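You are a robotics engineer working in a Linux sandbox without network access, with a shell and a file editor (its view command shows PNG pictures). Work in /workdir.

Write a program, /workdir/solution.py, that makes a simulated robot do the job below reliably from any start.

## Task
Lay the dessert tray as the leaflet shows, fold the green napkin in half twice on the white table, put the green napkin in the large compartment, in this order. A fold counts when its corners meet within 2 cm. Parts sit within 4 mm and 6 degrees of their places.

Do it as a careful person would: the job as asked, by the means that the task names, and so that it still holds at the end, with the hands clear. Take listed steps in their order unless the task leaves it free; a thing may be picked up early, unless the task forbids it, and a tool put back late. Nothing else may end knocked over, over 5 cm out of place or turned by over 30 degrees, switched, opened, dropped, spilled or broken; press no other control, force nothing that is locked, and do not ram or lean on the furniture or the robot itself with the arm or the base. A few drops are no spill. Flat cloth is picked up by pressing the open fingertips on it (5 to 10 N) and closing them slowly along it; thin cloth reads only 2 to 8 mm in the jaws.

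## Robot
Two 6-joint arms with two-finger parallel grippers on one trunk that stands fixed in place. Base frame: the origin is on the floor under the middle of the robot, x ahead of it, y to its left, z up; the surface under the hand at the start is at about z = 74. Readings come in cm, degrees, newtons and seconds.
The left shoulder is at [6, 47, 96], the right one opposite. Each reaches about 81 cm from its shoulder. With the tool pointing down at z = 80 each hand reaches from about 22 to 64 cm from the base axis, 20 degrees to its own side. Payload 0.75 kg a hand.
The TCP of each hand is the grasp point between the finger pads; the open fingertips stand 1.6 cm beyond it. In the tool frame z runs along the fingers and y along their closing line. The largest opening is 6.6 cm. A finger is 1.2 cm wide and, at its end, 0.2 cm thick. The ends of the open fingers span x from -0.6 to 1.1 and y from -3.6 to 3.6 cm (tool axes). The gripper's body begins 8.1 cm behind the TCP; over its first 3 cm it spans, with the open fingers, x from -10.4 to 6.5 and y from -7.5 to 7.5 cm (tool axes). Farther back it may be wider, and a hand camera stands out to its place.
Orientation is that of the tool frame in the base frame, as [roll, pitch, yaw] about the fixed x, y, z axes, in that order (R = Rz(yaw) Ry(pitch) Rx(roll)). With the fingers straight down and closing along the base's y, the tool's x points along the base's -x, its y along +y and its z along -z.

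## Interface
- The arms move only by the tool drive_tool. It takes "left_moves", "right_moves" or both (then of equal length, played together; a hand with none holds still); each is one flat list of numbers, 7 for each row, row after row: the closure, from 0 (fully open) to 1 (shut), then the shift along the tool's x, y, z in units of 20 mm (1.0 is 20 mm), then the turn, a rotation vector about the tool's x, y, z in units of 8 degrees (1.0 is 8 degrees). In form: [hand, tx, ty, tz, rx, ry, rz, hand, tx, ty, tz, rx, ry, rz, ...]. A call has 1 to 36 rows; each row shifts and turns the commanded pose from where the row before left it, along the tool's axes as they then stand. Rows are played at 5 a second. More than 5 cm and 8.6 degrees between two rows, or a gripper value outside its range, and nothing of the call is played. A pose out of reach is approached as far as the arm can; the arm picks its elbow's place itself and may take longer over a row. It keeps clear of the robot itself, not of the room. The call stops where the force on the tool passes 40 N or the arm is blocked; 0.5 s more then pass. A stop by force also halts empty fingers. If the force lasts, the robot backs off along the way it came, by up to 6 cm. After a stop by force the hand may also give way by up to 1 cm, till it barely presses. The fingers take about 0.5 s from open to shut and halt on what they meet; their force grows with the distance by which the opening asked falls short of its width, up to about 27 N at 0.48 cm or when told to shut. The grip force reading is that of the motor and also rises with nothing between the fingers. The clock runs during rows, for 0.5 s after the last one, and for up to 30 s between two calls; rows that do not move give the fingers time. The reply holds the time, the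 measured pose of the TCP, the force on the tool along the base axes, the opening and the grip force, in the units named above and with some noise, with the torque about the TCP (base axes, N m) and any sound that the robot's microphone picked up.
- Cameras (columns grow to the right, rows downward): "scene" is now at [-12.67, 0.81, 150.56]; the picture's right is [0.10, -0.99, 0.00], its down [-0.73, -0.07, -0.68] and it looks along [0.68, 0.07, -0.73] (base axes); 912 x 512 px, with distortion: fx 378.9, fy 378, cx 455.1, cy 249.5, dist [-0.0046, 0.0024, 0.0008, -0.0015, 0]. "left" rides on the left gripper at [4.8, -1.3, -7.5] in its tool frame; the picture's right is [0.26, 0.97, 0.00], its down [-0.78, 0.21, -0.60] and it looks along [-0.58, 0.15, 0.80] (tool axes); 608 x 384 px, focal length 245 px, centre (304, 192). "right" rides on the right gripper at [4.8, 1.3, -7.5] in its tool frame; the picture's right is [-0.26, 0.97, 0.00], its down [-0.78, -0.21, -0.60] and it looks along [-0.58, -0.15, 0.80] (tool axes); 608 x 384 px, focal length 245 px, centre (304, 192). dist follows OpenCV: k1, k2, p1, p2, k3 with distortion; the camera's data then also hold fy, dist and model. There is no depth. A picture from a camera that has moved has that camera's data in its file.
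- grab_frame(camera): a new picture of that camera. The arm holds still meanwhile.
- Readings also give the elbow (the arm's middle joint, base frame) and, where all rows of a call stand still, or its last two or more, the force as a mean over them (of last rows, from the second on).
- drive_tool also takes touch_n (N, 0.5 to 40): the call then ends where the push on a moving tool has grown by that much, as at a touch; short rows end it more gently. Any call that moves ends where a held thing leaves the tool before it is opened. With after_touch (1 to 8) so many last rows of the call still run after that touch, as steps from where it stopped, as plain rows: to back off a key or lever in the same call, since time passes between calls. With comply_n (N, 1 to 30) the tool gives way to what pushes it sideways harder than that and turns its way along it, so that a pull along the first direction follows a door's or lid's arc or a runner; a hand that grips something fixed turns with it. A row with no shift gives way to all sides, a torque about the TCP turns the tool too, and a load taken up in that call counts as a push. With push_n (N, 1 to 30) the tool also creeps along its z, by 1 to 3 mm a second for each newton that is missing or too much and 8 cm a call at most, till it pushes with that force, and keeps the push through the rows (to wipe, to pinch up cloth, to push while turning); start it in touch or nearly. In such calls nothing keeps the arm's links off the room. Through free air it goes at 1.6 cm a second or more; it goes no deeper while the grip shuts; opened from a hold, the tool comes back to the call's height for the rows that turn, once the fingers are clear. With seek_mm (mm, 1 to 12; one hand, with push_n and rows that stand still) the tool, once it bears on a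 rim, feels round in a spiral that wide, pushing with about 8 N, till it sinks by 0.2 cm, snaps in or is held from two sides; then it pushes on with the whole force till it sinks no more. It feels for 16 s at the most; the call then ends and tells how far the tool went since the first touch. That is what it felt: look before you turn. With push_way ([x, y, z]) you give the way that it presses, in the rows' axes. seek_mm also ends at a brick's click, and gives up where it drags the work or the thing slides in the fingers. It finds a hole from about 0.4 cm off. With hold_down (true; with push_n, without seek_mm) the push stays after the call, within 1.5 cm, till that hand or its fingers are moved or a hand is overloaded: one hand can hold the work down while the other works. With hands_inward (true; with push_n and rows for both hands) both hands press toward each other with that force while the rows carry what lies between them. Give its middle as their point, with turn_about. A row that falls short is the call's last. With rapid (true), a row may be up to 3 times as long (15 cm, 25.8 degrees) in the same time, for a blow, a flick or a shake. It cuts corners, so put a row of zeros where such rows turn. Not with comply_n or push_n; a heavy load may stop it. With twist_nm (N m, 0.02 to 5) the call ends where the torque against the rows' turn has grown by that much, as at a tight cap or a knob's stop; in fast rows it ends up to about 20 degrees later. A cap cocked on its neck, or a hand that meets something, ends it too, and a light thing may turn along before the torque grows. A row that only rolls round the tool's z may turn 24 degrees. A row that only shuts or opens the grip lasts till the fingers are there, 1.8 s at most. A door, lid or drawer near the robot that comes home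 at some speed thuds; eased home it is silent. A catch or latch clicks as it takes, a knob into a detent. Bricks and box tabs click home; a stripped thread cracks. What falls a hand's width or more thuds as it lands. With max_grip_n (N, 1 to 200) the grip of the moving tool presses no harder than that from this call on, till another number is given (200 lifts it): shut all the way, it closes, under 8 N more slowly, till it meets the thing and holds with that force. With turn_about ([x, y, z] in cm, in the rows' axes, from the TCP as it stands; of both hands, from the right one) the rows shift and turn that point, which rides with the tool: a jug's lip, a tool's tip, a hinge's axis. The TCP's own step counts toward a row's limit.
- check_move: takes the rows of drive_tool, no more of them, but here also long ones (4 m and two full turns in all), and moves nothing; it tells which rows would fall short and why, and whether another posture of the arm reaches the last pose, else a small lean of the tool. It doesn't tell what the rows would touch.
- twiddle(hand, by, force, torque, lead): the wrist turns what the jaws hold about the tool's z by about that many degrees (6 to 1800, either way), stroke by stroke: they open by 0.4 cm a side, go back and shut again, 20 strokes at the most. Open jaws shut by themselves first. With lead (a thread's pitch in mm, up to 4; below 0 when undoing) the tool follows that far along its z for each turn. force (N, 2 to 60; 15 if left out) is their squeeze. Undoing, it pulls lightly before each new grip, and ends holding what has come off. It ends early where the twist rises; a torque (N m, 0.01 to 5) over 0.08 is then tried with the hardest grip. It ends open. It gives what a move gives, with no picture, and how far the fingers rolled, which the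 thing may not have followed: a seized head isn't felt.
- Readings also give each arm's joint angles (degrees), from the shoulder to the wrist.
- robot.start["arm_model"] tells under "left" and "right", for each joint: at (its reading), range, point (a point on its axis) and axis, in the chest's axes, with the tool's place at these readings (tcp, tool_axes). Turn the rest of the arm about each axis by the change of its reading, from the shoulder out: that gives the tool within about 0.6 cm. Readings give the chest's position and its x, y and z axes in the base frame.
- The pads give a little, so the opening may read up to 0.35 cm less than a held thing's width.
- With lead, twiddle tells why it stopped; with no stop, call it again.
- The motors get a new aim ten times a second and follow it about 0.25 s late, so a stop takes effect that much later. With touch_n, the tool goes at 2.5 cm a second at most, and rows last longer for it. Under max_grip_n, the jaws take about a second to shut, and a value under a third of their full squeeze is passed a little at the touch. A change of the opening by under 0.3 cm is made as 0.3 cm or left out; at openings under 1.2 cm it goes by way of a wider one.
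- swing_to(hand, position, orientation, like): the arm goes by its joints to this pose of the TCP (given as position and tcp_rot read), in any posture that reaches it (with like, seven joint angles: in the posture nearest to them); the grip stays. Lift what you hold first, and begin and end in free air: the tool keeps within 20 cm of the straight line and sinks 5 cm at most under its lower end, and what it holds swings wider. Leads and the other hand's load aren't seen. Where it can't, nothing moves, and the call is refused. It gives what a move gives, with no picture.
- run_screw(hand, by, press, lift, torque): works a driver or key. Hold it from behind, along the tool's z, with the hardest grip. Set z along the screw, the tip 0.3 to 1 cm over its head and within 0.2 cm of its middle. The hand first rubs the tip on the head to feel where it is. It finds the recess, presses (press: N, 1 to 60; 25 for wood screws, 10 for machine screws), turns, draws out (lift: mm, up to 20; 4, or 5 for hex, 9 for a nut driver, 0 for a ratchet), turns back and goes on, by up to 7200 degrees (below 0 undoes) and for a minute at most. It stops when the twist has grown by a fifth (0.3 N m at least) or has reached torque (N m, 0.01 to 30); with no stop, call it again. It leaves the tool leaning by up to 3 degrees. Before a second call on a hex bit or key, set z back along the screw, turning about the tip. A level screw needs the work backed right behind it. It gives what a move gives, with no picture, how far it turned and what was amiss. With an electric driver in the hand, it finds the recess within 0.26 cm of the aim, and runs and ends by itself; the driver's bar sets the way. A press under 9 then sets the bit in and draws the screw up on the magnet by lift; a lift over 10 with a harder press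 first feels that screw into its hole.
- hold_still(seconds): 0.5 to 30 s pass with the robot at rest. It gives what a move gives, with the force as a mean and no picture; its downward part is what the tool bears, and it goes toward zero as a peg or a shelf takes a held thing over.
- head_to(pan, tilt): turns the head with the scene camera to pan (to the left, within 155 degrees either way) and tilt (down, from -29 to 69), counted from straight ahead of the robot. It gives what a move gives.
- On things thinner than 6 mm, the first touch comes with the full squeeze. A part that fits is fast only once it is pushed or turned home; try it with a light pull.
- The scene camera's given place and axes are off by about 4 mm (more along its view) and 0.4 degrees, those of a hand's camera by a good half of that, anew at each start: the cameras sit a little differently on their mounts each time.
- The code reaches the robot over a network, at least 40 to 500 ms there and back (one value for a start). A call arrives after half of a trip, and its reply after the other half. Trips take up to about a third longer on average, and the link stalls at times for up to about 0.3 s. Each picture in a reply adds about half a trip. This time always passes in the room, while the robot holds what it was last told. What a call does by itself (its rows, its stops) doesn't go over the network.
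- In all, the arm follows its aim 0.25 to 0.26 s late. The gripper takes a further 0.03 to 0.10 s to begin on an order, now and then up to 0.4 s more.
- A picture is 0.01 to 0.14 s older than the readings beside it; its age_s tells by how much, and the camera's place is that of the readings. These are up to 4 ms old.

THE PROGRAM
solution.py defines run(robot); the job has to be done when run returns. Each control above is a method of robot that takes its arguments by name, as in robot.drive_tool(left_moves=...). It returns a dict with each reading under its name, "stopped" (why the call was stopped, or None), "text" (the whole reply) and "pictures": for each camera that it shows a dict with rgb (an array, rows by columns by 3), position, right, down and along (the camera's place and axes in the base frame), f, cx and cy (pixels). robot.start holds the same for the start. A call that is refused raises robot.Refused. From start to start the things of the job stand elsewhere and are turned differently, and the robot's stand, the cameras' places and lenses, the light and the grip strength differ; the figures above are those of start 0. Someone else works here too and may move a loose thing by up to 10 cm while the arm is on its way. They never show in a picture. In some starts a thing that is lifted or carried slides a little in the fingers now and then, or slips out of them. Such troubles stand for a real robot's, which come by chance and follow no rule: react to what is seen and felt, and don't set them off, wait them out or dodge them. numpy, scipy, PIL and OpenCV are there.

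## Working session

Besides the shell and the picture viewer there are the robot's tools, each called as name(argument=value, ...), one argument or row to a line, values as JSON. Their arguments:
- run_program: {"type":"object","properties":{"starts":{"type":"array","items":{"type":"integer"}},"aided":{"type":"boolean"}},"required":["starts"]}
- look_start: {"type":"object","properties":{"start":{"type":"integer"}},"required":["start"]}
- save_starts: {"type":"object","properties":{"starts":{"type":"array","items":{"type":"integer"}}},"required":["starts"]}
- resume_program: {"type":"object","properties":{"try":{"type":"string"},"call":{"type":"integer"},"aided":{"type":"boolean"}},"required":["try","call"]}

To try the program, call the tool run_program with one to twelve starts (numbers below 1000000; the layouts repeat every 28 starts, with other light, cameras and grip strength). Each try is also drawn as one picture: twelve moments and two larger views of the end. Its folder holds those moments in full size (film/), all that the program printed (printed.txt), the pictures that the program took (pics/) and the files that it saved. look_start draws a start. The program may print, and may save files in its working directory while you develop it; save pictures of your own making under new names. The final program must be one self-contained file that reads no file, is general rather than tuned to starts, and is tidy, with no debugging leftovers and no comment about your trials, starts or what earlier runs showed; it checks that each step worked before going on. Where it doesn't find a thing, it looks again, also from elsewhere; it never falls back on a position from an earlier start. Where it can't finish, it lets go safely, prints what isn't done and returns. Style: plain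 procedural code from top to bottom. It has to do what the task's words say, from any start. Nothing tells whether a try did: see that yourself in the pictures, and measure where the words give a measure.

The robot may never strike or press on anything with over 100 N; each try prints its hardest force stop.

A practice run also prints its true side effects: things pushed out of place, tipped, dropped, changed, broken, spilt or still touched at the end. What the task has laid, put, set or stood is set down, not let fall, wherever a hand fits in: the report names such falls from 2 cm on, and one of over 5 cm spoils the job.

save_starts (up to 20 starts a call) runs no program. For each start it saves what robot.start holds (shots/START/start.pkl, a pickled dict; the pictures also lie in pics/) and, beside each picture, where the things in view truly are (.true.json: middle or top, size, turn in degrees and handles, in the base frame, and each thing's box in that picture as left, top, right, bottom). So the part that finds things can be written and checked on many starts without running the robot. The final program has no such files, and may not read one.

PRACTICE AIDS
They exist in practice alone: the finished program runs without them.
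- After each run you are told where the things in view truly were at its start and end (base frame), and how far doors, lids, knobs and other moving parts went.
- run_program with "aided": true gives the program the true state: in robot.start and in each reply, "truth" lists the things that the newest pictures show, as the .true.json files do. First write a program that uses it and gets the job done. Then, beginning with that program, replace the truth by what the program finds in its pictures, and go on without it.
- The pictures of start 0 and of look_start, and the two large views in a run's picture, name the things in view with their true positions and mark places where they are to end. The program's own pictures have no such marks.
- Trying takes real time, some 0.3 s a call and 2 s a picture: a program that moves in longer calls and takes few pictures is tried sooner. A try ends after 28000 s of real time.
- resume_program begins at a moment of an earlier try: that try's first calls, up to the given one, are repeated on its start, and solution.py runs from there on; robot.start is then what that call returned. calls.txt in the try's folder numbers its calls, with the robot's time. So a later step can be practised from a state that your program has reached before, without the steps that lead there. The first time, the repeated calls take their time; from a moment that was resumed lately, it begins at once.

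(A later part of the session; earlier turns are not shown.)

run_program(
  starts=[0,2,3,4,7,12,13,23],
  aided=true,
)

```text
start 0: the program ran to its end; ended at 392 s after 140 calls; force stops 0; side effects: none; picture: runs/030_start0/film.png
truly, at the start (base frame, cm): dessert tray middle [49.9, -26.4, 75.0], turned -95.0 degrees; mousse glass middle [43.3, 8.3, 77.2], turned 62.0 degrees; cherry middle [34.7, 3.6, 75.0], turned -52.0 degrees; cream jug middle [46.9, -6.0, 76.5], turned -125.0 degrees; jug lid middle [55.7, -5.9, 75.3], turned -72.0 degrees; macaron middle [55.5, 1.4, 75.0], turned -144.0 degrees; small spoon middle [28.4, 12.0, 74.5], turned 133.0 degrees; green napkin middle [46.1, 29.7, 76.3], its own corners [[51.5, 28.7, 74.1], [48.9, 20.3, 74.1], [41.5, 24.0, 74.1], [47.7, 41.0, 74.1]], 21% lying open; white table top [52.5, 10.0, 74.0], turned -90.0 degrees; large compartment top [57.1, -27.1, 74.5], turned -95.0 degrees; dessert tray leaflet middle [71.9, 15.4, 87.3], turned -86.0 degrees
truly, at the end (base frame, cm): dessert tray middle [49.9, -26.4, 75.0], turned -95.0 degrees; mousse glass middle [60.5, 80.9, 77.2], turned 132.0 degrees; cherry middle [47.5, 82.1, 75.0], turned 45.0 degrees; cream jug middle [41.4, -26.3, 77.5], turned -143.0 degrees; jug lid middle [36.8, -16.5, 75.9], turned -68.0 degrees; macaron middle [42.3, 82.2, 75.0], turned -58.0 degrees; small spoon middle [36.8, 79.2, 74.5], turned -120.0 degrees; green napkin middle [44.0, 0.1, 74.4], its own corners [[39.5, 10.3, 74.2], [40.4, 9.8, 74.1], [40.3, 10.5, 74.5], [38.8, 9.7, 74.2]], 27% lying open; white table top [52.5, 10.0, 74.0], turned -90.0 degrees; large compartment top [57.1, -27.1, 74.5], turned -95.0 degrees

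start 2: the program ran to its end; ended at 300 s after 122 calls; force stops 1, the hardest at 40 N; side effects: dt napkin is still touched; picture: runs/030_start2/film.png
truly, at the start (base frame, cm): dessert tray middle [37.9, -40.8, 75.0], turned 178.0 degrees; mousse glass middle [41.1, -8.3, 77.2], turned -163.0 degrees; cherry middle [44.8, -17.5, 75.0], turned 114.0 degrees; cream jug middle [29.1, -7.7, 76.5], turned 22.0 degrees; jug lid middle [52.5, -11.1, 75.3], turned 150.0 degrees; macaron middle [50.7, -5.0, 75.0], turned -176.0 degrees; small spoon middle [33.5, -17.0, 74.5], turned 0.0 degrees; green napkin middle [50.8, 21.2, 76.4], its own corners [[54.9, 17.9, 74.1], [48.7, 10.7, 74.3], [46.3, 18.0, 78.9], [59.0, 32.8, 74.1]], 22% lying open; white table top [52.5, 0.0, 74.0], turned -90.0 degrees; large compartment top [37.7, -48.0, 74.5], turned 178.0 degrees; dessert tray leaflet middle [74.2, 2.2, 87.3], turned -87.0 degrees
truly, at the end (base frame, cm): dessert tray middle [37.9, -40.8, 75.0], turned 178.0 degrees; mousse glass middle [45.2, -32.4, 77.8], turned -113.0 degrees; cherry middle [44.8, -17.5, 75.0], turned 114.0 degrees; cream jug middle [40.2, -25.8, 76.6], turned 94.0 degrees; jug lid middle [45.4, -26.0, 76.2], turned 140.0 degrees; macaron middle [30.8, -31.7, 75.6], turned 177.0 degrees; small spoon middle [33.5, -17.0, 74.5], turned 0.0 degrees; green napkin middle [50.4, 12.7, 75.8], its own corners [[37.9, 11.5, 74.2], [50.4, -7.7, 75.5], [40.4, 12.6, 74.1], [48.7, 30.7, 74.1]], 33% lying open; white table top [52.5, 0.0, 74.0], turned -90.0 degrees; large compartment top [37.7, -48.0, 74.5], turned 178.0 degrees; dessert tray leaflet middle [74.2, 2.2, 87.3], turned -87.0 degrees
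in spread_out
    raise Unfinished("the napkin could not be spread out")
Unfinished: the napkin could not be spread out

start 3: the program ran to its end; ended at 417 s after 190 calls; force stops 0; side effects: none; picture: runs/030_start3/film.png
truly, at the start (base frame, cm): dessert tray middle [44.5, -46.2, 75.0], turned -172.0 degrees; mousse glass middle [37.2, -13.5, 77.2], turned -76.0 degrees; cherry middle [57.5, 0.5, 75.0], turned -68.0 degrees; cream jug middle [52.5, -15.9, 76.5], turned -86.0 degrees; jug lid middle [45.6, -8.8, 75.3], turned -26.0 degrees; macaron middle [54.4, -5.7, 75.0], turned -67.0 degrees; small spoon middle [35.8, -2.4, 74.5], turned 69.0 degrees; green napkin middle [51.3, 13.0, 76.2], its own corners [[56.7, 10.4, 74.1], [50.6, 3.6, 74.6], [45.9, 7.7, 76.0], [56.3, 22.3, 74.1]], 21% lying open; white table top [57.5, -5.0, 74.0], turned -90.0 degrees; large compartment top [45.5, -53.4, 74.5], turned -172.0 degrees
truly, at the end (base frame, cm): dessert tray middle [44.4, -45.9, 75.0], turned -172.0 degrees; mousse glass middle [50.2, -36.4, 77.8], turned -98.0 degrees; cherry middle [47.9, 82.3, 75.0], turned 15.0 degrees; cream jug middle [44.2, -39.2, 77.9], turned -112.0 degrees; jug lid middle [50.2, -30.8, 76.1], turned -51.0 degrees; macaron middle [35.9, -38.8, 75.6], turned -84.0 degrees; small spoon middle [44.6, -30.3, 76.0], turned 36.0 degrees; green napkin middle [47.6, -0.6, 74.6], its own corners [[45.8, 12.4, 74.1], [42.5, 9.9, 74.2], [40.7, 4.0, 74.4], [43.0, 7.1, 75.5]], 30% lying open; white table top [57.5, -5.0, 74.0], turned -90.0 degrees; large compartment top [45.4, -53.1, 74.5], turned -172.0 degrees

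start 4: the program ran to its end; ended at 400 s after 157 calls; force stops 0; side effects: none; picture: runs/030_start4/film.png
truly, at the start (base frame, cm): dessert tray middle [52.4, -30.1, 75.0], turned 178.0 degrees; mousse glass middle [46.7, 3.4, 77.2], turned 30.0 degrees; cherry middle [56.5, 7.9, 75.0], turned -48.0 degrees; cream jug middle [63.8, -3.2, 76.5], turned -75.0 degrees; jug lid middle [65.8, 10.7, 75.3], turned -36.0 degrees; macaron middle [37.2, 9.6, 75.0], turned 84.0 degrees; small spoon middle [38.9, -1.7, 74.5], turned -95.0 degrees; green napkin middle [58.4, 29.5, 76.5], its own corners [[62.8, 28.7, 74.0], [59.6, 20.1, 74.7], [55.7, 26.5, 78.6], [56.0, 42.4, 74.1]], 18% lying open; white table top [62.5, 10.0, 74.0], turned -90.0 degrees; large compartment top [52.1, -37.4, 74.5], turned 178.0 degrees
truly, at the end (base frame, cm): dessert tray middle [52.4, -30.5, 75.0], turned 178.0 degrees; mousse glass middle [51.1, -7.5, 76.7], turned 35.0 degrees; cherry middle [47.4, 80.9, 75.0], turned 29.0 degrees; cream jug middle [51.0, -21.8, 77.1], turned -121.0 degrees; jug lid middle [52.8, 81.8, 75.3], turned 30.0 degrees; macaron middle [42.9, 82.9, 75.0], turned -176.0 degrees; small spoon middle [50.6, -16.0, 75.9], turned -141.0 degrees; green napkin middle [49.7, 11.7, 74.2], its own corners [[34.1, 28.4, 74.3], [34.8, -5.1, 74.1], [57.8, -5.0, 74.4], [58.1, 28.3, 74.6]], 84% lying open; white table top [62.5, 10.0, 74.0], turned -90.0 degrees; large compartment top [52.2, -37.7, 74.5], turned 178.0 degrees

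start 7: the program ran to its end; ended at 419 s after 170 calls; force stops 0; side effects: dt napkin is still touched; picture: runs/030_start7/film.png
truly, at the start (base frame, cm): dessert tray middle [51.2, -25.5, 75.0], turned -88.0 degrees; mousse glass middle [50.6, 7.5, 77.2], turned 64.0 degrees; cherry middle [52.6, 14.3, 75.0], turned 97.0 degrees; cream jug middle [61.4, 8.3, 76.5], turned -174.0 degrees; jug lid middle [63.9, -8.5, 75.3], turned -52.0 degrees; macaron middle [59.6, 1.9, 75.0], turned 95.0 degrees; small spoon middle [36.7, 11.4, 74.5], turned -82.0 degrees; green napkin middle [56.0, 28.9, 76.4], its own corners [[60.4, 26.1, 74.1], [52.6, 19.7, 74.3], [48.7, 28.0, 74.1], [64.1, 41.6, 74.1]], 22% lying open; white table top [62.5, 10.0, 74.0], turned -90.0 degrees; large compartment top [58.5, -25.3, 74.5], turned -88.0 degrees
truly, at the end (base frame, cm): dessert tray middle [51.2, -25.5, 75.0], turned -88.0 degrees; mousse glass middle [60.3, 81.1, 77.2], turned 140.0 degrees; jug lid middle [35.9, -19.0, 76.2], turned -71.0 degrees; macaron middle [42.3, 82.3, 75.0], turned 179.0 degrees; small spoon middle [37.3, 83.9, 74.5], turned 26.0 degrees; green napkin middle [56.7, 10.8, 75.5], its own corners [[59.8, -6.4, 74.6], [46.2, 10.7, 74.3], [55.1, 35.3, 75.1], [49.9, 10.0, 74.1]], 29% lying open; white table top [62.5, 10.0, 74.0], turned -90.0 degrees; large compartment top [58.5, -25.3, 74.5], turned -88.0 degrees; dessert tray leaflet middle [80.8, 10.9, 87.3], turned -85.0 degrees
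in spread_out
    raise Unfinished("the napkin could not be spread out")
Unfinished: the napkin could not be spread out

start 12: the program ran to its end; ended at 422 s after 180 calls; force stops 0; side effects: none; picture: runs/030_start12/film.png
truly, at the start (base frame, cm): dessert tray middle [48.6, -44.9, 75.0], turned 87.0 degrees; mousse glass middle [56.5, -23.8, 77.2], turned 156.0 degrees; cherry middle [41.3, -18.8, 75.0], turned 5.0 degrees; cream jug middle [45.4, -10.5, 76.5], turned -75.0 degrees; jug lid middle [54.6, -11.4, 75.3], turned 97.0 degrees; macaron middle [44.6, 0.7, 75.0], turned 97.0 degrees; small spoon middle [30.1, -0.8, 74.5], turned 48.0 degrees; green napkin middle [47.4, 19.9, 76.3], its own corners [[51.2, 16.8, 74.1], [44.4, 11.3, 74.3], [41.4, 16.1, 74.1], [56.3, 30.2, 74.1]], 22% lying open; white table top [52.5, 0.0, 74.0], turned -90.0 degrees; large compartment top [41.4, -44.5, 74.5], turned 87.0 degrees; dessert tray leaflet middle [75.0, 1.5, 87.3], turned -90.0 degrees
truly, at the end (base frame, cm): dessert tray middle [48.6, -44.9, 75.0], turned 87.0 degrees; mousse glass middle [56.5, -23.8, 77.2], turned 156.0 degrees; cherry middle [41.3, -18.8, 75.0], turned 5.0 degrees; cream jug middle [57.0, -44.8, 77.1], turned -112.0 degrees; jug lid middle [62.7, -53.9, 76.1], turned 55.0 degrees; macaron middle [42.2, 82.0, 75.0], turned -168.0 degrees; small spoon middle [64.9, -47.1, 76.1], turned -14.0 degrees; green napkin middle [41.0, -2.5, 74.7], its own corners [[41.7, 11.0, 74.1], [34.5, -4.6, 74.1], [28.0, 0.4, 74.1], [38.8, 9.7, 74.1]], 34% lying open; white table top [52.5, 0.0, 74.0], turned -90.0 degrees; large compartment top [41.4, -44.5, 74.5], turned 87.0 degrees

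start 13: the program ran to its end; ended at 268 s after 123 calls; force stops 0; side effects: dt napkin is still touched; picture: runs/030_start13/film.png
truly, at the start (base frame, cm): dessert tray middle [61.4, -30.6, 75.0], turned -91.0 degrees; mousse glass middle [41.7, 4.1, 77.2], turned 146.0 degrees; cherry middle [44.0, -3.8, 75.0], turned -116.0 degrees; cream jug middle [51.9, -4.7, 76.5], turned -53.0 degrees; jug lid middle [50.0, 2.2, 75.3], turned 180.0 degrees; macaron middle [60.2, -2.6, 75.0], turned -1.0 degrees; small spoon middle [35.1, -12.7, 74.5], turned 85.0 degrees; green napkin middle [45.9, 25.6, 76.6], its own corners [[51.9, 21.0, 74.1], [44.6, 14.7, 74.1], [37.7, 24.3, 76.3], [50.0, 39.3, 75.6]], 20% lying open; white table top [57.5, 5.0, 74.0], turned -90.0 degrees; large compartment top [68.7, -30.7, 74.5], turned -91.0 degrees
truly, at the end (base frame, cm): dessert tray middle [61.3, -31.5, 75.0], turned -89.0 degrees; mousse glass middle [57.5, 74.9, 77.2], turned -136.0 degrees; cherry middle [46.5, -40.3, 75.6], turned -144.0 degrees; cream jug middle [52.8, -31.9, 77.1], turned -74.0 degrees; jug lid middle [52.0, 80.7, 75.3], turned -97.0 degrees; macaron middle [53.2, -38.8, 75.6], turned -32.0 degrees; small spoon middle [35.1, -12.7, 74.5], turned 85.0 degrees; green napkin middle [31.1, 13.4, 97.3], its own corners [[31.3, 15.6, 80.0], [30.8, -7.3, 97.8], [27.4, 6.9, 94.3], [26.9, 31.9, 102.0]], 25% lying open; white table top [57.5, 5.0, 74.0], turned -90.0 degrees; large compartment top [68.5, -31.3, 74.5], turned -89.0 degrees
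truly, parts that move: light switch rocker turns from -7 (shut) to 7 (open) degrees: 7 at the start, 7 to 7 on the way, 7 at the end
in spread_out
    raise Unfinished("the napkin could not be spread out")
Unfinished: the napkin could not be spread out

start 23: the program ran to its end; ended at 454 s after 194 calls; force stops 1, the hardest at 48 N; side effects: none; picture: runs/030_start23/film.png
truly, at the start (base frame, cm): dessert tray middle [58.2, -38.3, 75.0], turned 80.0 degrees; mousse glass middle [36.9, -15.8, 77.2], turned 90.0 degrees; cherry middle [43.6, -9.2, 75.0], turned 107.0 degrees; cream jug middle [54.9, -18.6, 76.5], turned -154.0 degrees; jug lid middle [59.9, -10.6, 75.3], turned 75.0 degrees; macaron middle [57.0, -3.2, 75.0], turned 27.0 degrees; small spoon middle [25.1, -19.7, 74.5], turned -113.0 degrees; green napkin middle [51.0, 19.8, 76.0], its own corners [[55.7, 14.7, 74.1], [48.9, 8.7, 75.7], [44.3, 25.9, 77.4], [58.0, 29.0, 74.1]], 19% lying open; white table top [52.5, 0.0, 74.0], turned -90.0 degrees; large compartment top [51.1, -37.1, 74.5], turned 80.0 degrees; dessert tray leaflet middle [74.3, 7.5, 87.3], turned -90.0 degrees
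truly, at the end (base frame, cm): dessert tray middle [58.5, -37.7, 75.0], turned 81.0 degrees; mousse glass middle [65.6, -45.9, 78.3], turned 43.0 degrees; cherry middle [64.1, -35.0, 75.7], turned 76.0 degrees; cream jug middle [68.5, -38.9, 77.1], turned -119.0 degrees; jug lid middle [73.0, -46.7, 76.2], turned 42.0 degrees; macaron middle [68.3, -31.5, 75.6], turned -2.0 degrees; small spoon middle [25.1, -19.7, 74.5], turned -113.0 degrees; green napkin middle [41.8, -2.5, 74.8], its own corners [[39.9, 9.2, 74.1], [37.9, 8.0, 74.1], [30.3, 1.7, 75.0], [36.9, 2.5, 74.1]], 31% lying open; white table top [52.5, 0.0, 74.0], turned -90.0 degrees; large compartment top [51.3, -36.5, 74.5], turned 81.0 degrees
truly, parts that move: light switch rocker turns from -7 (shut) to 7 (open) degrees: 7 at the start, 7 to 7 on the way, 7 at the end
```

```bash
cd /workdir/dev; ls; wc -l p*.py x*.py; cat p5_cloth.py
```

```text
__pycache__
a.png
b.png
c.png
cal
cal.pkl
cal6.pkl
cal7.pkl
ck
cv.py
devrun.py
e.py
fit0.py
fit1.py
fit2.py
fit3.py
fit4.py
fit5.py
fit6.py
fr.py
lay28.py
lg.py
lib0.py
m0.png
m1.png
m2.png
m3.png
mock.py
mont.py
off.py
old5a.txt
old5b.txt
p1_arm.py
p2_see.py
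p3_parts.py
p4_lay.py
p5_cloth.py
pv.py
rep.py
res.sh
sr.py
sv.py
sv2.py
t1.py
t10.py
t11.py
t12.py
t13.py
t14.py
t15.py
t16.py
t17.py
t18.py
t19.py
t2.py
t20.py
t21.py
t22.py
t23.py
t24.py
t25.py
t3.py
t4.py
t5.py
t6.py
t7.py
t8.py
t9.py
top.py
tr.py
truth.py
use.py
util.py
v.py
x1.py
x2.py
x3.py
x4.py
x5.py
x6.py
x7.py
x8.py
x9.py
xc.py
zj.py
zm.py
   253 p1_arm.py
   263 p2_see.py
   338 p3_parts.py
   546 p4_lay.py
   369 p5_cloth.py
    13 pv.py
    41 x1.py
    15 x2.py
    18 x3.py
    70 x4.py
    36 x5.py
    47 x6.py
    20 x7.py
    74 x8.py
    40 x9.py
    41 xc.py
  2184 total
# ---------------------------------------------------------------- seeing the napkin

SIZE = 33.4                                     # of the napkin
TIPS = np.array([0.38, 0.0, TIP])               # the middle of the fingertips (tool frame)
PINCH = 5.4                                     # opening from which cloth is pinched up
MARGIN = 1.0                                    # of cloth round each fingertip
PRESS = 0.4                                     # aiming so far under the table presses with 5 to 10 N
HAND_BODY = hand_points(0)[48:]
ANY_TURN = (0, 15, -15, 30, -30, 45, -45, 180, 150, -150)      # of the left hand from a corner's bisector
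ALONG_SIDE = (-45,)                             # the jaws close along the napkin's side edge


def cloth_map(pic, z=TABLE + 0.2):
    """The cells of the table that the napkin covers in this picture."""
    green = from_above(pic, pic["green"] * (pic["fingers"] == 0), z) > 0.12
    labels, count = ndimage.label(cv2.morphologyEx(np.uint8(green), cv2.MORPH_CLOSE, disc(0.75)))
    return ndimage.binary_fill_holes(labels == 1 + np.bincount(labels.ravel(), minlength=2)[1:].argmax())


def outline(cloth):
    """Points round the cloth, a cell apart."""
    rings = cv2.findContours(np.uint8(cloth), cv2.RETR_EXTERNAL, cv2.CHAIN_APPROX_NONE)[0]
    ring = MAP_ORIGIN + CELL * max(rings, key=len)[:, 0, ::-1]
    ring = ndimage.gaussian_filter1d(ring, 1.2, axis=0, mode="wrap")
    length = np.cumsum(norm(ring - np.roll(ring, 1, 0)))
    return np.stack([np.interp(np.arange(0, length[-1], CELL), length, c, period=length[-1]) for c in ring.T], 1)


def cross(a, b):
    return a[..., 0] * b[..., 1] - a[..., 1] * b[..., 0]


def corners_of(ring):
    """The outline's corners: place, way inward, and how far each is from being sharp and square."""
    soft = ndimage.uniform_filter1d(ring, 5, axis=0, mode="wrap")
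    a, b = np.roll(soft, 5, 0), np.roll(soft, -5, 0)
    u, v = unit(np.roll(soft, 14, 0) - a), unit(np.roll(soft, -14, 0) - b)
    angle = np.degrees(np.arctan2(cross(u, v), np.sum(u * v, 1))) * np.sign(-cross(ring, np.roll(ring, -1, 0)).sum()) % 360
    bend = norm(np.roll(ring, 10, 0) + np.roll(ring, -10, 0) - 2 * ring) * (angle < 150)
    found = []
    for k in np.flatnonzero((bend == ndimage.maximum_filter1d(bend, 17, mode="wrap")) & (bend > 1.5)):
        place = a[k] + u[k] * np.clip(cross(b[k] - a[k], v[k]) / cross(u[k], v[k]), -2, 0)
        found.append({"place": place, "inward": unit(u[k] + v[k]), "angle": angle[k], "index": k,
                      "blunt": norm(ring - place).min()})
    return found


def strays(ring, a, b):
    """How far the outline is, at the most, from the line between two places."""
    return max(norm(ring - point).min() for point in np.linspace(a, b, 24)[1:-1])


def area(cloth):
    """How much of the table the napkin covers, as a share of its own size."""
    return cloth.sum() * (CELL / SIZE) ** 2


def stripe(pic, cloth, through, way, reach=4.0):
    """The points, from edge to edge, of the napkin's white stripe that runs this way near that place."""
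    F, aside, along = rot_z(way)[:2, :2], np.arange(-reach - 0.75, reach + 0.8, CELL), np.arange(-22, 22, 2 * CELL)
    points = through + np.stack(np.meshgrid(along, aside, indexing="ij"), -1) @ F.T
    pale = np.log(0.06 + sample(pic["rgb"][..., 0], project(pic, np.dstack([points, np.full(points.shape[:2], TABLE + 0.3)]))))
    points = points[:, 3:-3]
    score = np.clip(pale[:, 3:-3] - np.maximum(pale[:, :-6], pale[:, 6:]), 0, 0.4) * on_map(cloth, points)
    jump = 0.03 * (np.arange(score.shape[1])[:, None] - np.arange(score.shape[1])) ** 2
    for k in range(1, len(score)):
        score[k] += (score[k - 1] - jump).max(1)
    path = [score[-1].argmax()]
    for row in score[-2::-1]:
        path.append((row - jump[path[-1]]).argmax())
    line = ndimage.zoom(ndimage.gaussian_filter1d(points[np.arange(len(path)), path[::-1]], 1.5, axis=0), (4, 1), order=1)
    return line[on_map(cloth, line)]


# ---------------------------------------------------------------- handling cloth

def fingertips(hand):
    p, R = tcp(hand)
    return p + R @ TIPS


def holds_cloth(*hands):
    return all(S["closure"][hand] == 1 and width(hand) > 0.05 for hand in hands)


def hand_pose(hand, place, yaw, level_tips=False, opening=0.0):
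    """The cost and the pose of the most upright hand whose fingertips are at that place."""
    options = []
    for lean in (0, 10, -10, 20, -20, 30, -30, 40, 48, 56):
        R = tool_axes(yaw, lean, None if level_tips else bearing(hand, place))
        p = place - R @ TIPS + 0.47 * abs(R[2, 0]) * UP
        body, spare = p + hand_points(opening)[12:] @ R.T, ease(hand, p, R)
        blocked = spare < 0 or (body[:, 2] < on_map(S["relief"], body)).any()
        options.append(((lean / 30) ** 2 + 4 * np.exp(-spare / 10) + 1000 * blocked, (p, R)))
    return min(options, key=lambda option: option[0])


def plan_pinch(hand, cloth, corner, turns):
    """The cost, spot and yaw of the pinch nearest to a corner that has both fingertips well on the cloth."""
    depth = CELL * ndimage.distance_transform_edt(cloth)
    spots = MAP_XY[(norm(MAP_XY - corner["place"]) < 9) & (depth > MARGIN)]
    plans = [(1000, None, None)]
    for turn in turns:
        yaw = heading(corner["inward"]) + SIDE[hand] * turn
        tip = PINCH / 2 * rot_z(yaw)[:2, 1]
        good = spots[np.minimum(on_map(depth, spots + tip), on_map(depth, spots - tip)) > MARGIN]
        if len(good):
            spot = good[norm(good - corner["place"]).argmin()]
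            cost = hand_pose(hand, at(spot, TABLE), yaw, True, OPENING)[0]
            plans.append((cost + norm(spot - corner["place"]) / 2 + min(abs(turn) / 45, 2), spot, yaw))
    return min(plans, key=lambda plan: plan[0])


def hover(poses, cloth):
    """Bring the open hands over their poses; returns their pictures, or None if the napkin lies otherwise now."""
    for hand in poses:
        S["closure"][hand] = 1 - PINCH / OPENING
    travel({hand: within_reach(hand, p + 4.5 * UP - R[:, 2], R) for hand, (p, R) in poses.items()}, alone=False)
    L.tag='above'
    pics = {hand: look(hand) for hand in poses}
    L.tag=''
    for hand, pic in pics.items():
        shown = (from_above(pic, pic["fingers"], TABLE, 1) == 0) & (norm(MAP_XY - poses[hand][0][:2]) < 12)
        differ = (cloth_map(pic) != cloth) & shown
        note("differ", CELL * ndimage.distance_transform_edt(differ).max())
        if cv2.erode(np.uint8(differ), disc(3.0)).any():
            return None
    return pics


def pinch(poses, exact=False):
    """Press the open fingertips on the cloth and close them along it; tells whether it is held."""
    move({hand: [(p + (1.2 if exact else 0.8) * UP, R)] for hand, (p, R) in poses.items()}, step=1.2, rest=1)
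    for hand, (p, R) in poses.items() if exact else []:
        settle(hand, p + 0.7 * UP, -UP, within=0.1, press=1.4)
    free = {hand: S["reply"][hand + "_force"][2] for hand in poses}
    move({hand: [(p - PRESS * UP, R)] for hand, (p, R) in poses.items()}, step=0.5, rest=1)
    for _ in range(2):
        light = [hand for hand in poses if S["reply"][hand + "_force"][2] - free[hand] < 5]
        if light:
            drive({hand: [np.r_[S["closure"][hand], -0.2 * UP @ poses[hand][1], 0, 0, 0]] for hand in light})
    [note("press", hand, "lean", int(np.degrees(np.arcsin(-R[2, 0]))), "f", S["reply"][hand + "_force"][2] - free[hand], (fingertips(hand) - p - R @ TIPS) @ rot_z(heading(-R[:, 0]))) for hand, (p, R) in poses.items()]
    if set_jaws(poses, 0, 4):
        set_jaws(poses, 0)
    [note("shut", hand, width(hand), (fingertips(hand) - p - R @ TIPS) @ rot_z(heading(-R[:, 0]))) for hand, (p, R) in poses.items()]
    move({hand: [(tcp(hand)[0] + (2 + PRESS) * UP, R)] for hand, (p, R) in poses.items()}, step=1.0)
    return holds_cloth(*poses)


def take_corners(cloth, corners, turns):
    """Pinch up a corner with each of these hands; tells whether they are held."""
    poses = {}
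    for hand, corner in corners.items():
        cost, spot, yaw = plan_pinch(hand, cloth, corner, turns)
        if cost >= 1000:
            return False
        S["twist"][hand] = wrap(yaw - heading(corner["inward"]))
        poses[hand] = hand_pose(hand, at(spot, TABLE), yaw, True, OPENING)[1]
    return bool(hover(poses, cloth)) and pinch(poses)


def hands_apart():
    return norm(fingertips("left") - fingertips("right"))


def let_go(*hands):
    """Lower what these hands hold to the table, open them and lift them clear."""
    high = [hand for hand in hands if holds_cloth(hand) and fingertips(hand)[2] > TABLE + 4]
    if high:
        guide([{hand: (at(np.maximum(fingertips(hand)[:2], [S["edge"] + 16, S["lane"] + 8]), z), heading(-tcp(hand)[1][:, 0]))
                for hand in high} for z in (fingertips(high[0])[2], TABLE + 3.5)])
    set_jaws(hands, PINCH, 3)
    move({hand: [within_reach(hand, tcp(hand)[0] + 5 * UP - 2 * tcp(hand)[1][:, 2], tcp(hand)[1])] for hand in hands}, step=1.5)


def guide(stops, step=2.0, rest=1):
    """Take the fingertips through places; each stop gives a hand's place and yaw. Tells whether the cloth is kept."""
    routes = {hand: [hand_pose(hand, *stop[hand])[1] for stop in stops] for hand in stops[0]}
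    move({hand: way(hand, *route[0]) + route[1:] for hand, route in routes.items()}, step, rest)
    return holds_cloth(*routes)


def find_room():
    """Note the y at which the right hand can work clear of the tray, and how far out both hands can go."""
    S["relief"] = cv2.dilate(relief(without=NAPKIN), disc(1.5))
    rows = (MAP_XY[:, 0, 0] > S["edge"] + 2) & (MAP_XY[:, 0, 0] < S["edge"] + 30)
    taken = (S["relief"][rows] > TABLE).any(0) & (MAP_XY[0, :, 1] < 0)
    S["lane"] = max(MAP_XY[0, taken, 1].max(initial=-99) + 6.5, -6.0)
    S["far"] = min(60, 45.5 + before_leaflet(np.linspace([50, -10], [50, 30])).min())


def trail():
    """Let the napkin hang from the left hand, then draw it out along the table, so that a corner trails."""
    start, out = np.array([S["edge"] + 7, S["lane"] + 2]), rot_z(68)[:2, 0]
    yaw = -100 + S["twist"]["left"]
    return (guide([{"left": (at(fingertips("left"), TABLE + 16), heading(-tcp("left")[1][:, 0]))}], 3.5, 0)
            and guide([{"left": (at(start + 6 * out, TABLE + 42), yaw)}], 3.5, 3)
            and guide([{"left": (at(start + far * out, TABLE + z), yaw)} for far, z in ((0, 39), (17, 22), (35, 3), (38, 1))], 2.5))


def abreast(x, z, span):
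    """A stop with both hands side by side, z above the table."""
    return {hand: (np.array([x, S["lane"] + span * (hand == "left"), TABLE + z]), -45 * SIDE[hand] + S["twist"][hand])
            for hand in SIDE}


def hang_and_lay(span, release=True):
    """Lift the napkin with both hands, hold it taut and lay it down away from the robot."""
    lifted = {hand: (at(fingertips(hand), TABLE + 16), heading(-tcp(hand)[1][:, 0])) for hand in SIDE}
    near, far = S["edge"] + 1, min(S["edge"] + 31, S["far"] - 2)
    ok = guide([lifted], 3.0, 0) and guide([abreast(near + 2, 33, span)], 3.0, 3)
    snapshot('hang')
    path = [(0, 29), (0.05, 26.3), (0.25, 25), (0.48, 22), (0.7, 16), (0.9, 8), (1, 1.5)]
    ok = ok and guide([abreast(near + share * (far - near), z, span) for share, z in path], 2.5)
    if ok and release:
        set_jaws(SIDE, 2.0, 2)
        guide([abreast(far + 3, 1.0, span), abreast(far + 3, 5, span)], 1.5, 0)
    return ok


def ridge_options(hand, stop, flip, former):
    """The best ways for a hand to hold its end of a ridge of cloth: cost, lean, pose and the hand's points."""
    middle, way, span, wish = stop
    options, inward = [], -90 * SIDE[hand]
    for lean, roll in itertools.product(range(-32, 49, 8), [0] if former is None else range(-50, 51, 10)):
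        F = rot_z(way - 90) @ rot_y(-roll)
        R = F @ tool_axes(inward + flip, lean, inward)
        p = middle + SIDE[hand] * span / 2 * F[:, 1] - R @ TIPS + 0.47 * abs(np.sin(np.radians(lean))) * UP
        spare, body = ease(hand, p, R), p + HAND_BODY @ R.T
        blocked = spare < 0 or (body[:, 2] < on_map(S["relief"], body) + 0.5).any()
        cost = (lean / 40) ** 2 + ((roll - wish) / 25) ** 2 + 4 * np.exp(-spare / 8)
        if not blocked:
            options.append({"cost": cost + (0 if former is None else (lean - former) / 20) ** 2,
                            "lean": lean, "roll": roll, "pose": (p, R), "body": body})
    return options


def plan_ridge(stops):
    """The cost and the poses with which both hands take a ridge through stops (middle, way, length, roll)."""
    plans = []
    for flips in itertools.product((0, 180), repeat=2):
        total, leans, poses = 0, (None, None), {hand: [] for hand in SIDE}
        for stop in stops:
            pairs = [(left["cost"] + right["cost"] + ((left["roll"] - right["roll"]) / 20) ** 2, left, right)
                     for left, right in itertools.product(*map(ridge_options, SIDE, [stop] * 2, flips, leans))]
            walls = rot_z(stop[1]) @ np.column_stack([rot_y(tilt)[:, 0] for tilt in range(-50, 51, 10)])
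            for cost, left, right in sorted(pairs, key=lambda pair: pair[0]):
                if ((left["body"] @ walls).min(0) - (right["body"] @ walls).max(0)).max() > 2:
                    break
            else:
                break
            total, leans = total + cost, (left["lean"], right["lean"])
            poses["left"].append(left["pose"])
            poses["right"].append(right["pose"])
        else:
            rolls = [[inverse(hand, *pose)[5] for pose in poses[hand]] for hand in SIDE]
            plans.append((total + 1000 * (abs(np.diff(rolls)).max() > 150), poses))
    return min(plans, key=lambda plan: plan[0], default=(1000, {hand: [] for hand in SIDE}))


def fold_along(cloth, spots, span, end, ways, sense, travel_by):
    """Pinch a stripe at two spots, lift it till the halves hang together and lay them down on their side.

    The ridge comes to lie at end, along one of the ways; with sense 1 it is drawn toward the robot, with -1 away.
    """
    middle, start, length = np.mean(spots, axis=0), heading(spots[1] - spots[0]), norm(spots[1] - spots[0])
    path = [(travel_by, 17, 0.2), (travel_by - 1, 15, 0.3), (travel_by - 4.5, 13.9, 0.5), (travel_by / 2 + 2, 13.1, 0.7),
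            (10, 11.8, 0.9), (6, 9, 1), (2, 5, 1), (0, 1.5, 1)]
    plans = []
    for way in ways:
        back = sense * rot_z(way - 90)[:2, 0]
        stops = [(at(middle, TABLE), start, length, 0),
                 (at(0.8 * middle + 0.2 * (end + 19 * back), TABLE + 13), start + 0.2 * wrap(way - start), span, 0)]
        stops += [(at(end + far * back, TABLE + z), way, span, 40 * sense * roll) for far, z, roll in path]
        plans.append((*plan_ridge(stops), back))
    cost, poses, back = min(plans, key=lambda plan: plan[0])
    note("FOLD", cost, np.array(spots).ravel(), length, start, heading(back), [[int(np.degrees(np.arcsin(R[:2,2]@back))) for p,R in poses[h][2::3]] for h in SIDE])
    pics = cost < 1000 and hover({hand: poses[hand][0] for hand in SIDE}, cloth)
    if not pics:
        return False
    aims, aside = {}, rot_z(start)[:, 1]
    for hand, spot in zip(("right", "left"), spots):
        line = stripe(pics[hand], cloth_map(pics[hand]), spot, start, 2.5)
        line = line[abs((line - spot) @ rot_z(start)[:2, 0]) < 1.0]
        if len(line) == 0:
            return False
        aims[hand] = poses[hand][0][0] + np.median((line - spot) @ aside[:2]) * aside, poses[hand][0][1]
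        note("aim", hand, aims[hand][0] + aims[hand][1] @ TIPS, np.median((line - spot) @ aside[:2]))
    rel('fpre',start+90)
    if pinch(aims, exact=True):
        rel('fheld',start+90)
        move({hand: poses[hand][1:3] for hand in SIDE}, step=1.5, rest=5)
    rel('fhang',heading(back))
    if holds_cloth(*SIDE):
        move({hand: poses[hand][3:] for hand in SIDE}, step=1.5, rest=1)
    rel('fdown',heading(back))
    if not holds_cloth(*SIDE):
        return False
    set_jaws(SIDE, 2.0, 2)
    move({hand: [(p - 5 * R[:, 2] - at(back, 0), R), (p - 6 * R[:, 2] + 6 * UP, R)]
          for hand in SIDE for p, R in poses[hand][-1:]}, step=1.2)
    rel('ffree',heading(back))
    return True


def middle_stripe(pic, cloth):
    """The stripe across the middle of the napkin, if that lies open enough to be folded along it."""
    ring, middle = outline(cloth), MAP_XY[cloth].mean(0)
    if area(cloth) < 0.62:
        return None
    near = np.median(ring[(abs(ring[:, 1] - middle[1]) < 12) & (ring[:, 0] < middle[0]), 0])
    line = stripe(pic, cloth, np.array([near + 15.5, middle[1]]), 90)
    chord = line[-1] - line[0]
    depths = [CELL * on_map(cloth, line[k] + np.outer(np.arange(0, 20, CELL), s * rot_z(heading(chord))[:2, 1])).sum()
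              for k in (24, -25) for s in (1, -1)]
    note("STRIPE", norm(chord), np.ptp(cross(line, unit(chord))), np.array(depths), heading(chord))
    if norm(chord) > 31.3 and np.ptp(cross(line, unit(chord))) < 1.5 and min(depths[::2]) > 13 and min(depths) > 7:
        return line
    return None


def spread_out():
    """Open the napkin out; returns the cells that it covers and its middle stripe."""
    passes = 0
    for _ in range(8):
        held = [hand for hand in SIDE if holds_cloth(hand)]
        park(*[hand for hand in SIDE if hand not in held])
        L.tag='state'
        pic = look("scene")
        L.tag=''
        cloth = cloth_map(pic)
        ring = outline(cloth)
        corners = [corner for corner in corners_of(ring)
                   if all(norm(corner["place"] - fingertips(hand)[:2]) > 12 for hand in held)]
        note("STATE", held, area(cloth), [(c['place'].round().tolist(), int(c['angle'])) for c in corners])
        line = None if held else middle_stripe(pic, cloth)
        if line is not None:
            return cloth, line
        near = {hand: {"place": ring[(ring @ [1, -SIDE[hand]]).argmin()], "inward": unit(np.array([1, -SIDE[hand]]))}
                for hand in SIDE}
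        apart = near["left"]["place"] - near["right"]["place"]
        if (not held and passes < 3 and area(cloth) > 0.5 and 24 < norm(apart) < 36
                and all(plan_pinch(hand, cloth, near[hand], ALONG_SIDE)[0] < 100 for hand in SIDE)):
            passes += 1
            if take_corners(cloth, near, ALONG_SIDE):
                hang_and_lay(np.clip(hands_apart() + 2, 26, 30.3))
            let_go(*SIDE)
        elif not held:
            passes = 0
            tips = corners + [{"place": p, "inward": unit(ring.mean(0) - p)} for p in ring[::20]]
            tip = min(tips, key=lambda tip: plan_pinch("left", cloth, tip, ANY_TURN)[0] - norm(tip["place"] - ring.mean(0)))
            if not (take_corners(cloth, {"left": tip}, ANY_TURN) and trail()):
                let_go("left")
        else:
            both = len(held) == 2
            hand, other, turns = ("left", "right", ALONG_SIDE) if both else ("right", "left", ANY_TURN)

            def cost(corner):
                far = norm(corner["place"] - fingertips(other)[:2])
                return ((abs(far - 28) if both else -far) / 2 + abs(corner["angle"] - 90) / 10 + 2 * corner["blunt"]
                        + plan_pinch(hand, cloth, corner, turns)[0] / 2)

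            corner = min(corners, key=cost, default=None)
            going = (corner and cost(corner) < 100 and area(cloth) < 0.52 and (not both or let_go(hand) or True)
                     and take_corners(cloth, {hand: corner}, turns)
                     and hang_and_lay(min(hands_apart() + 2, 30) if both else min(hands_apart() + 4, 39), both))
            if both or not going:
                let_go(*SIDE)
    raise Unfinished("the napkin could not be spread out")
```

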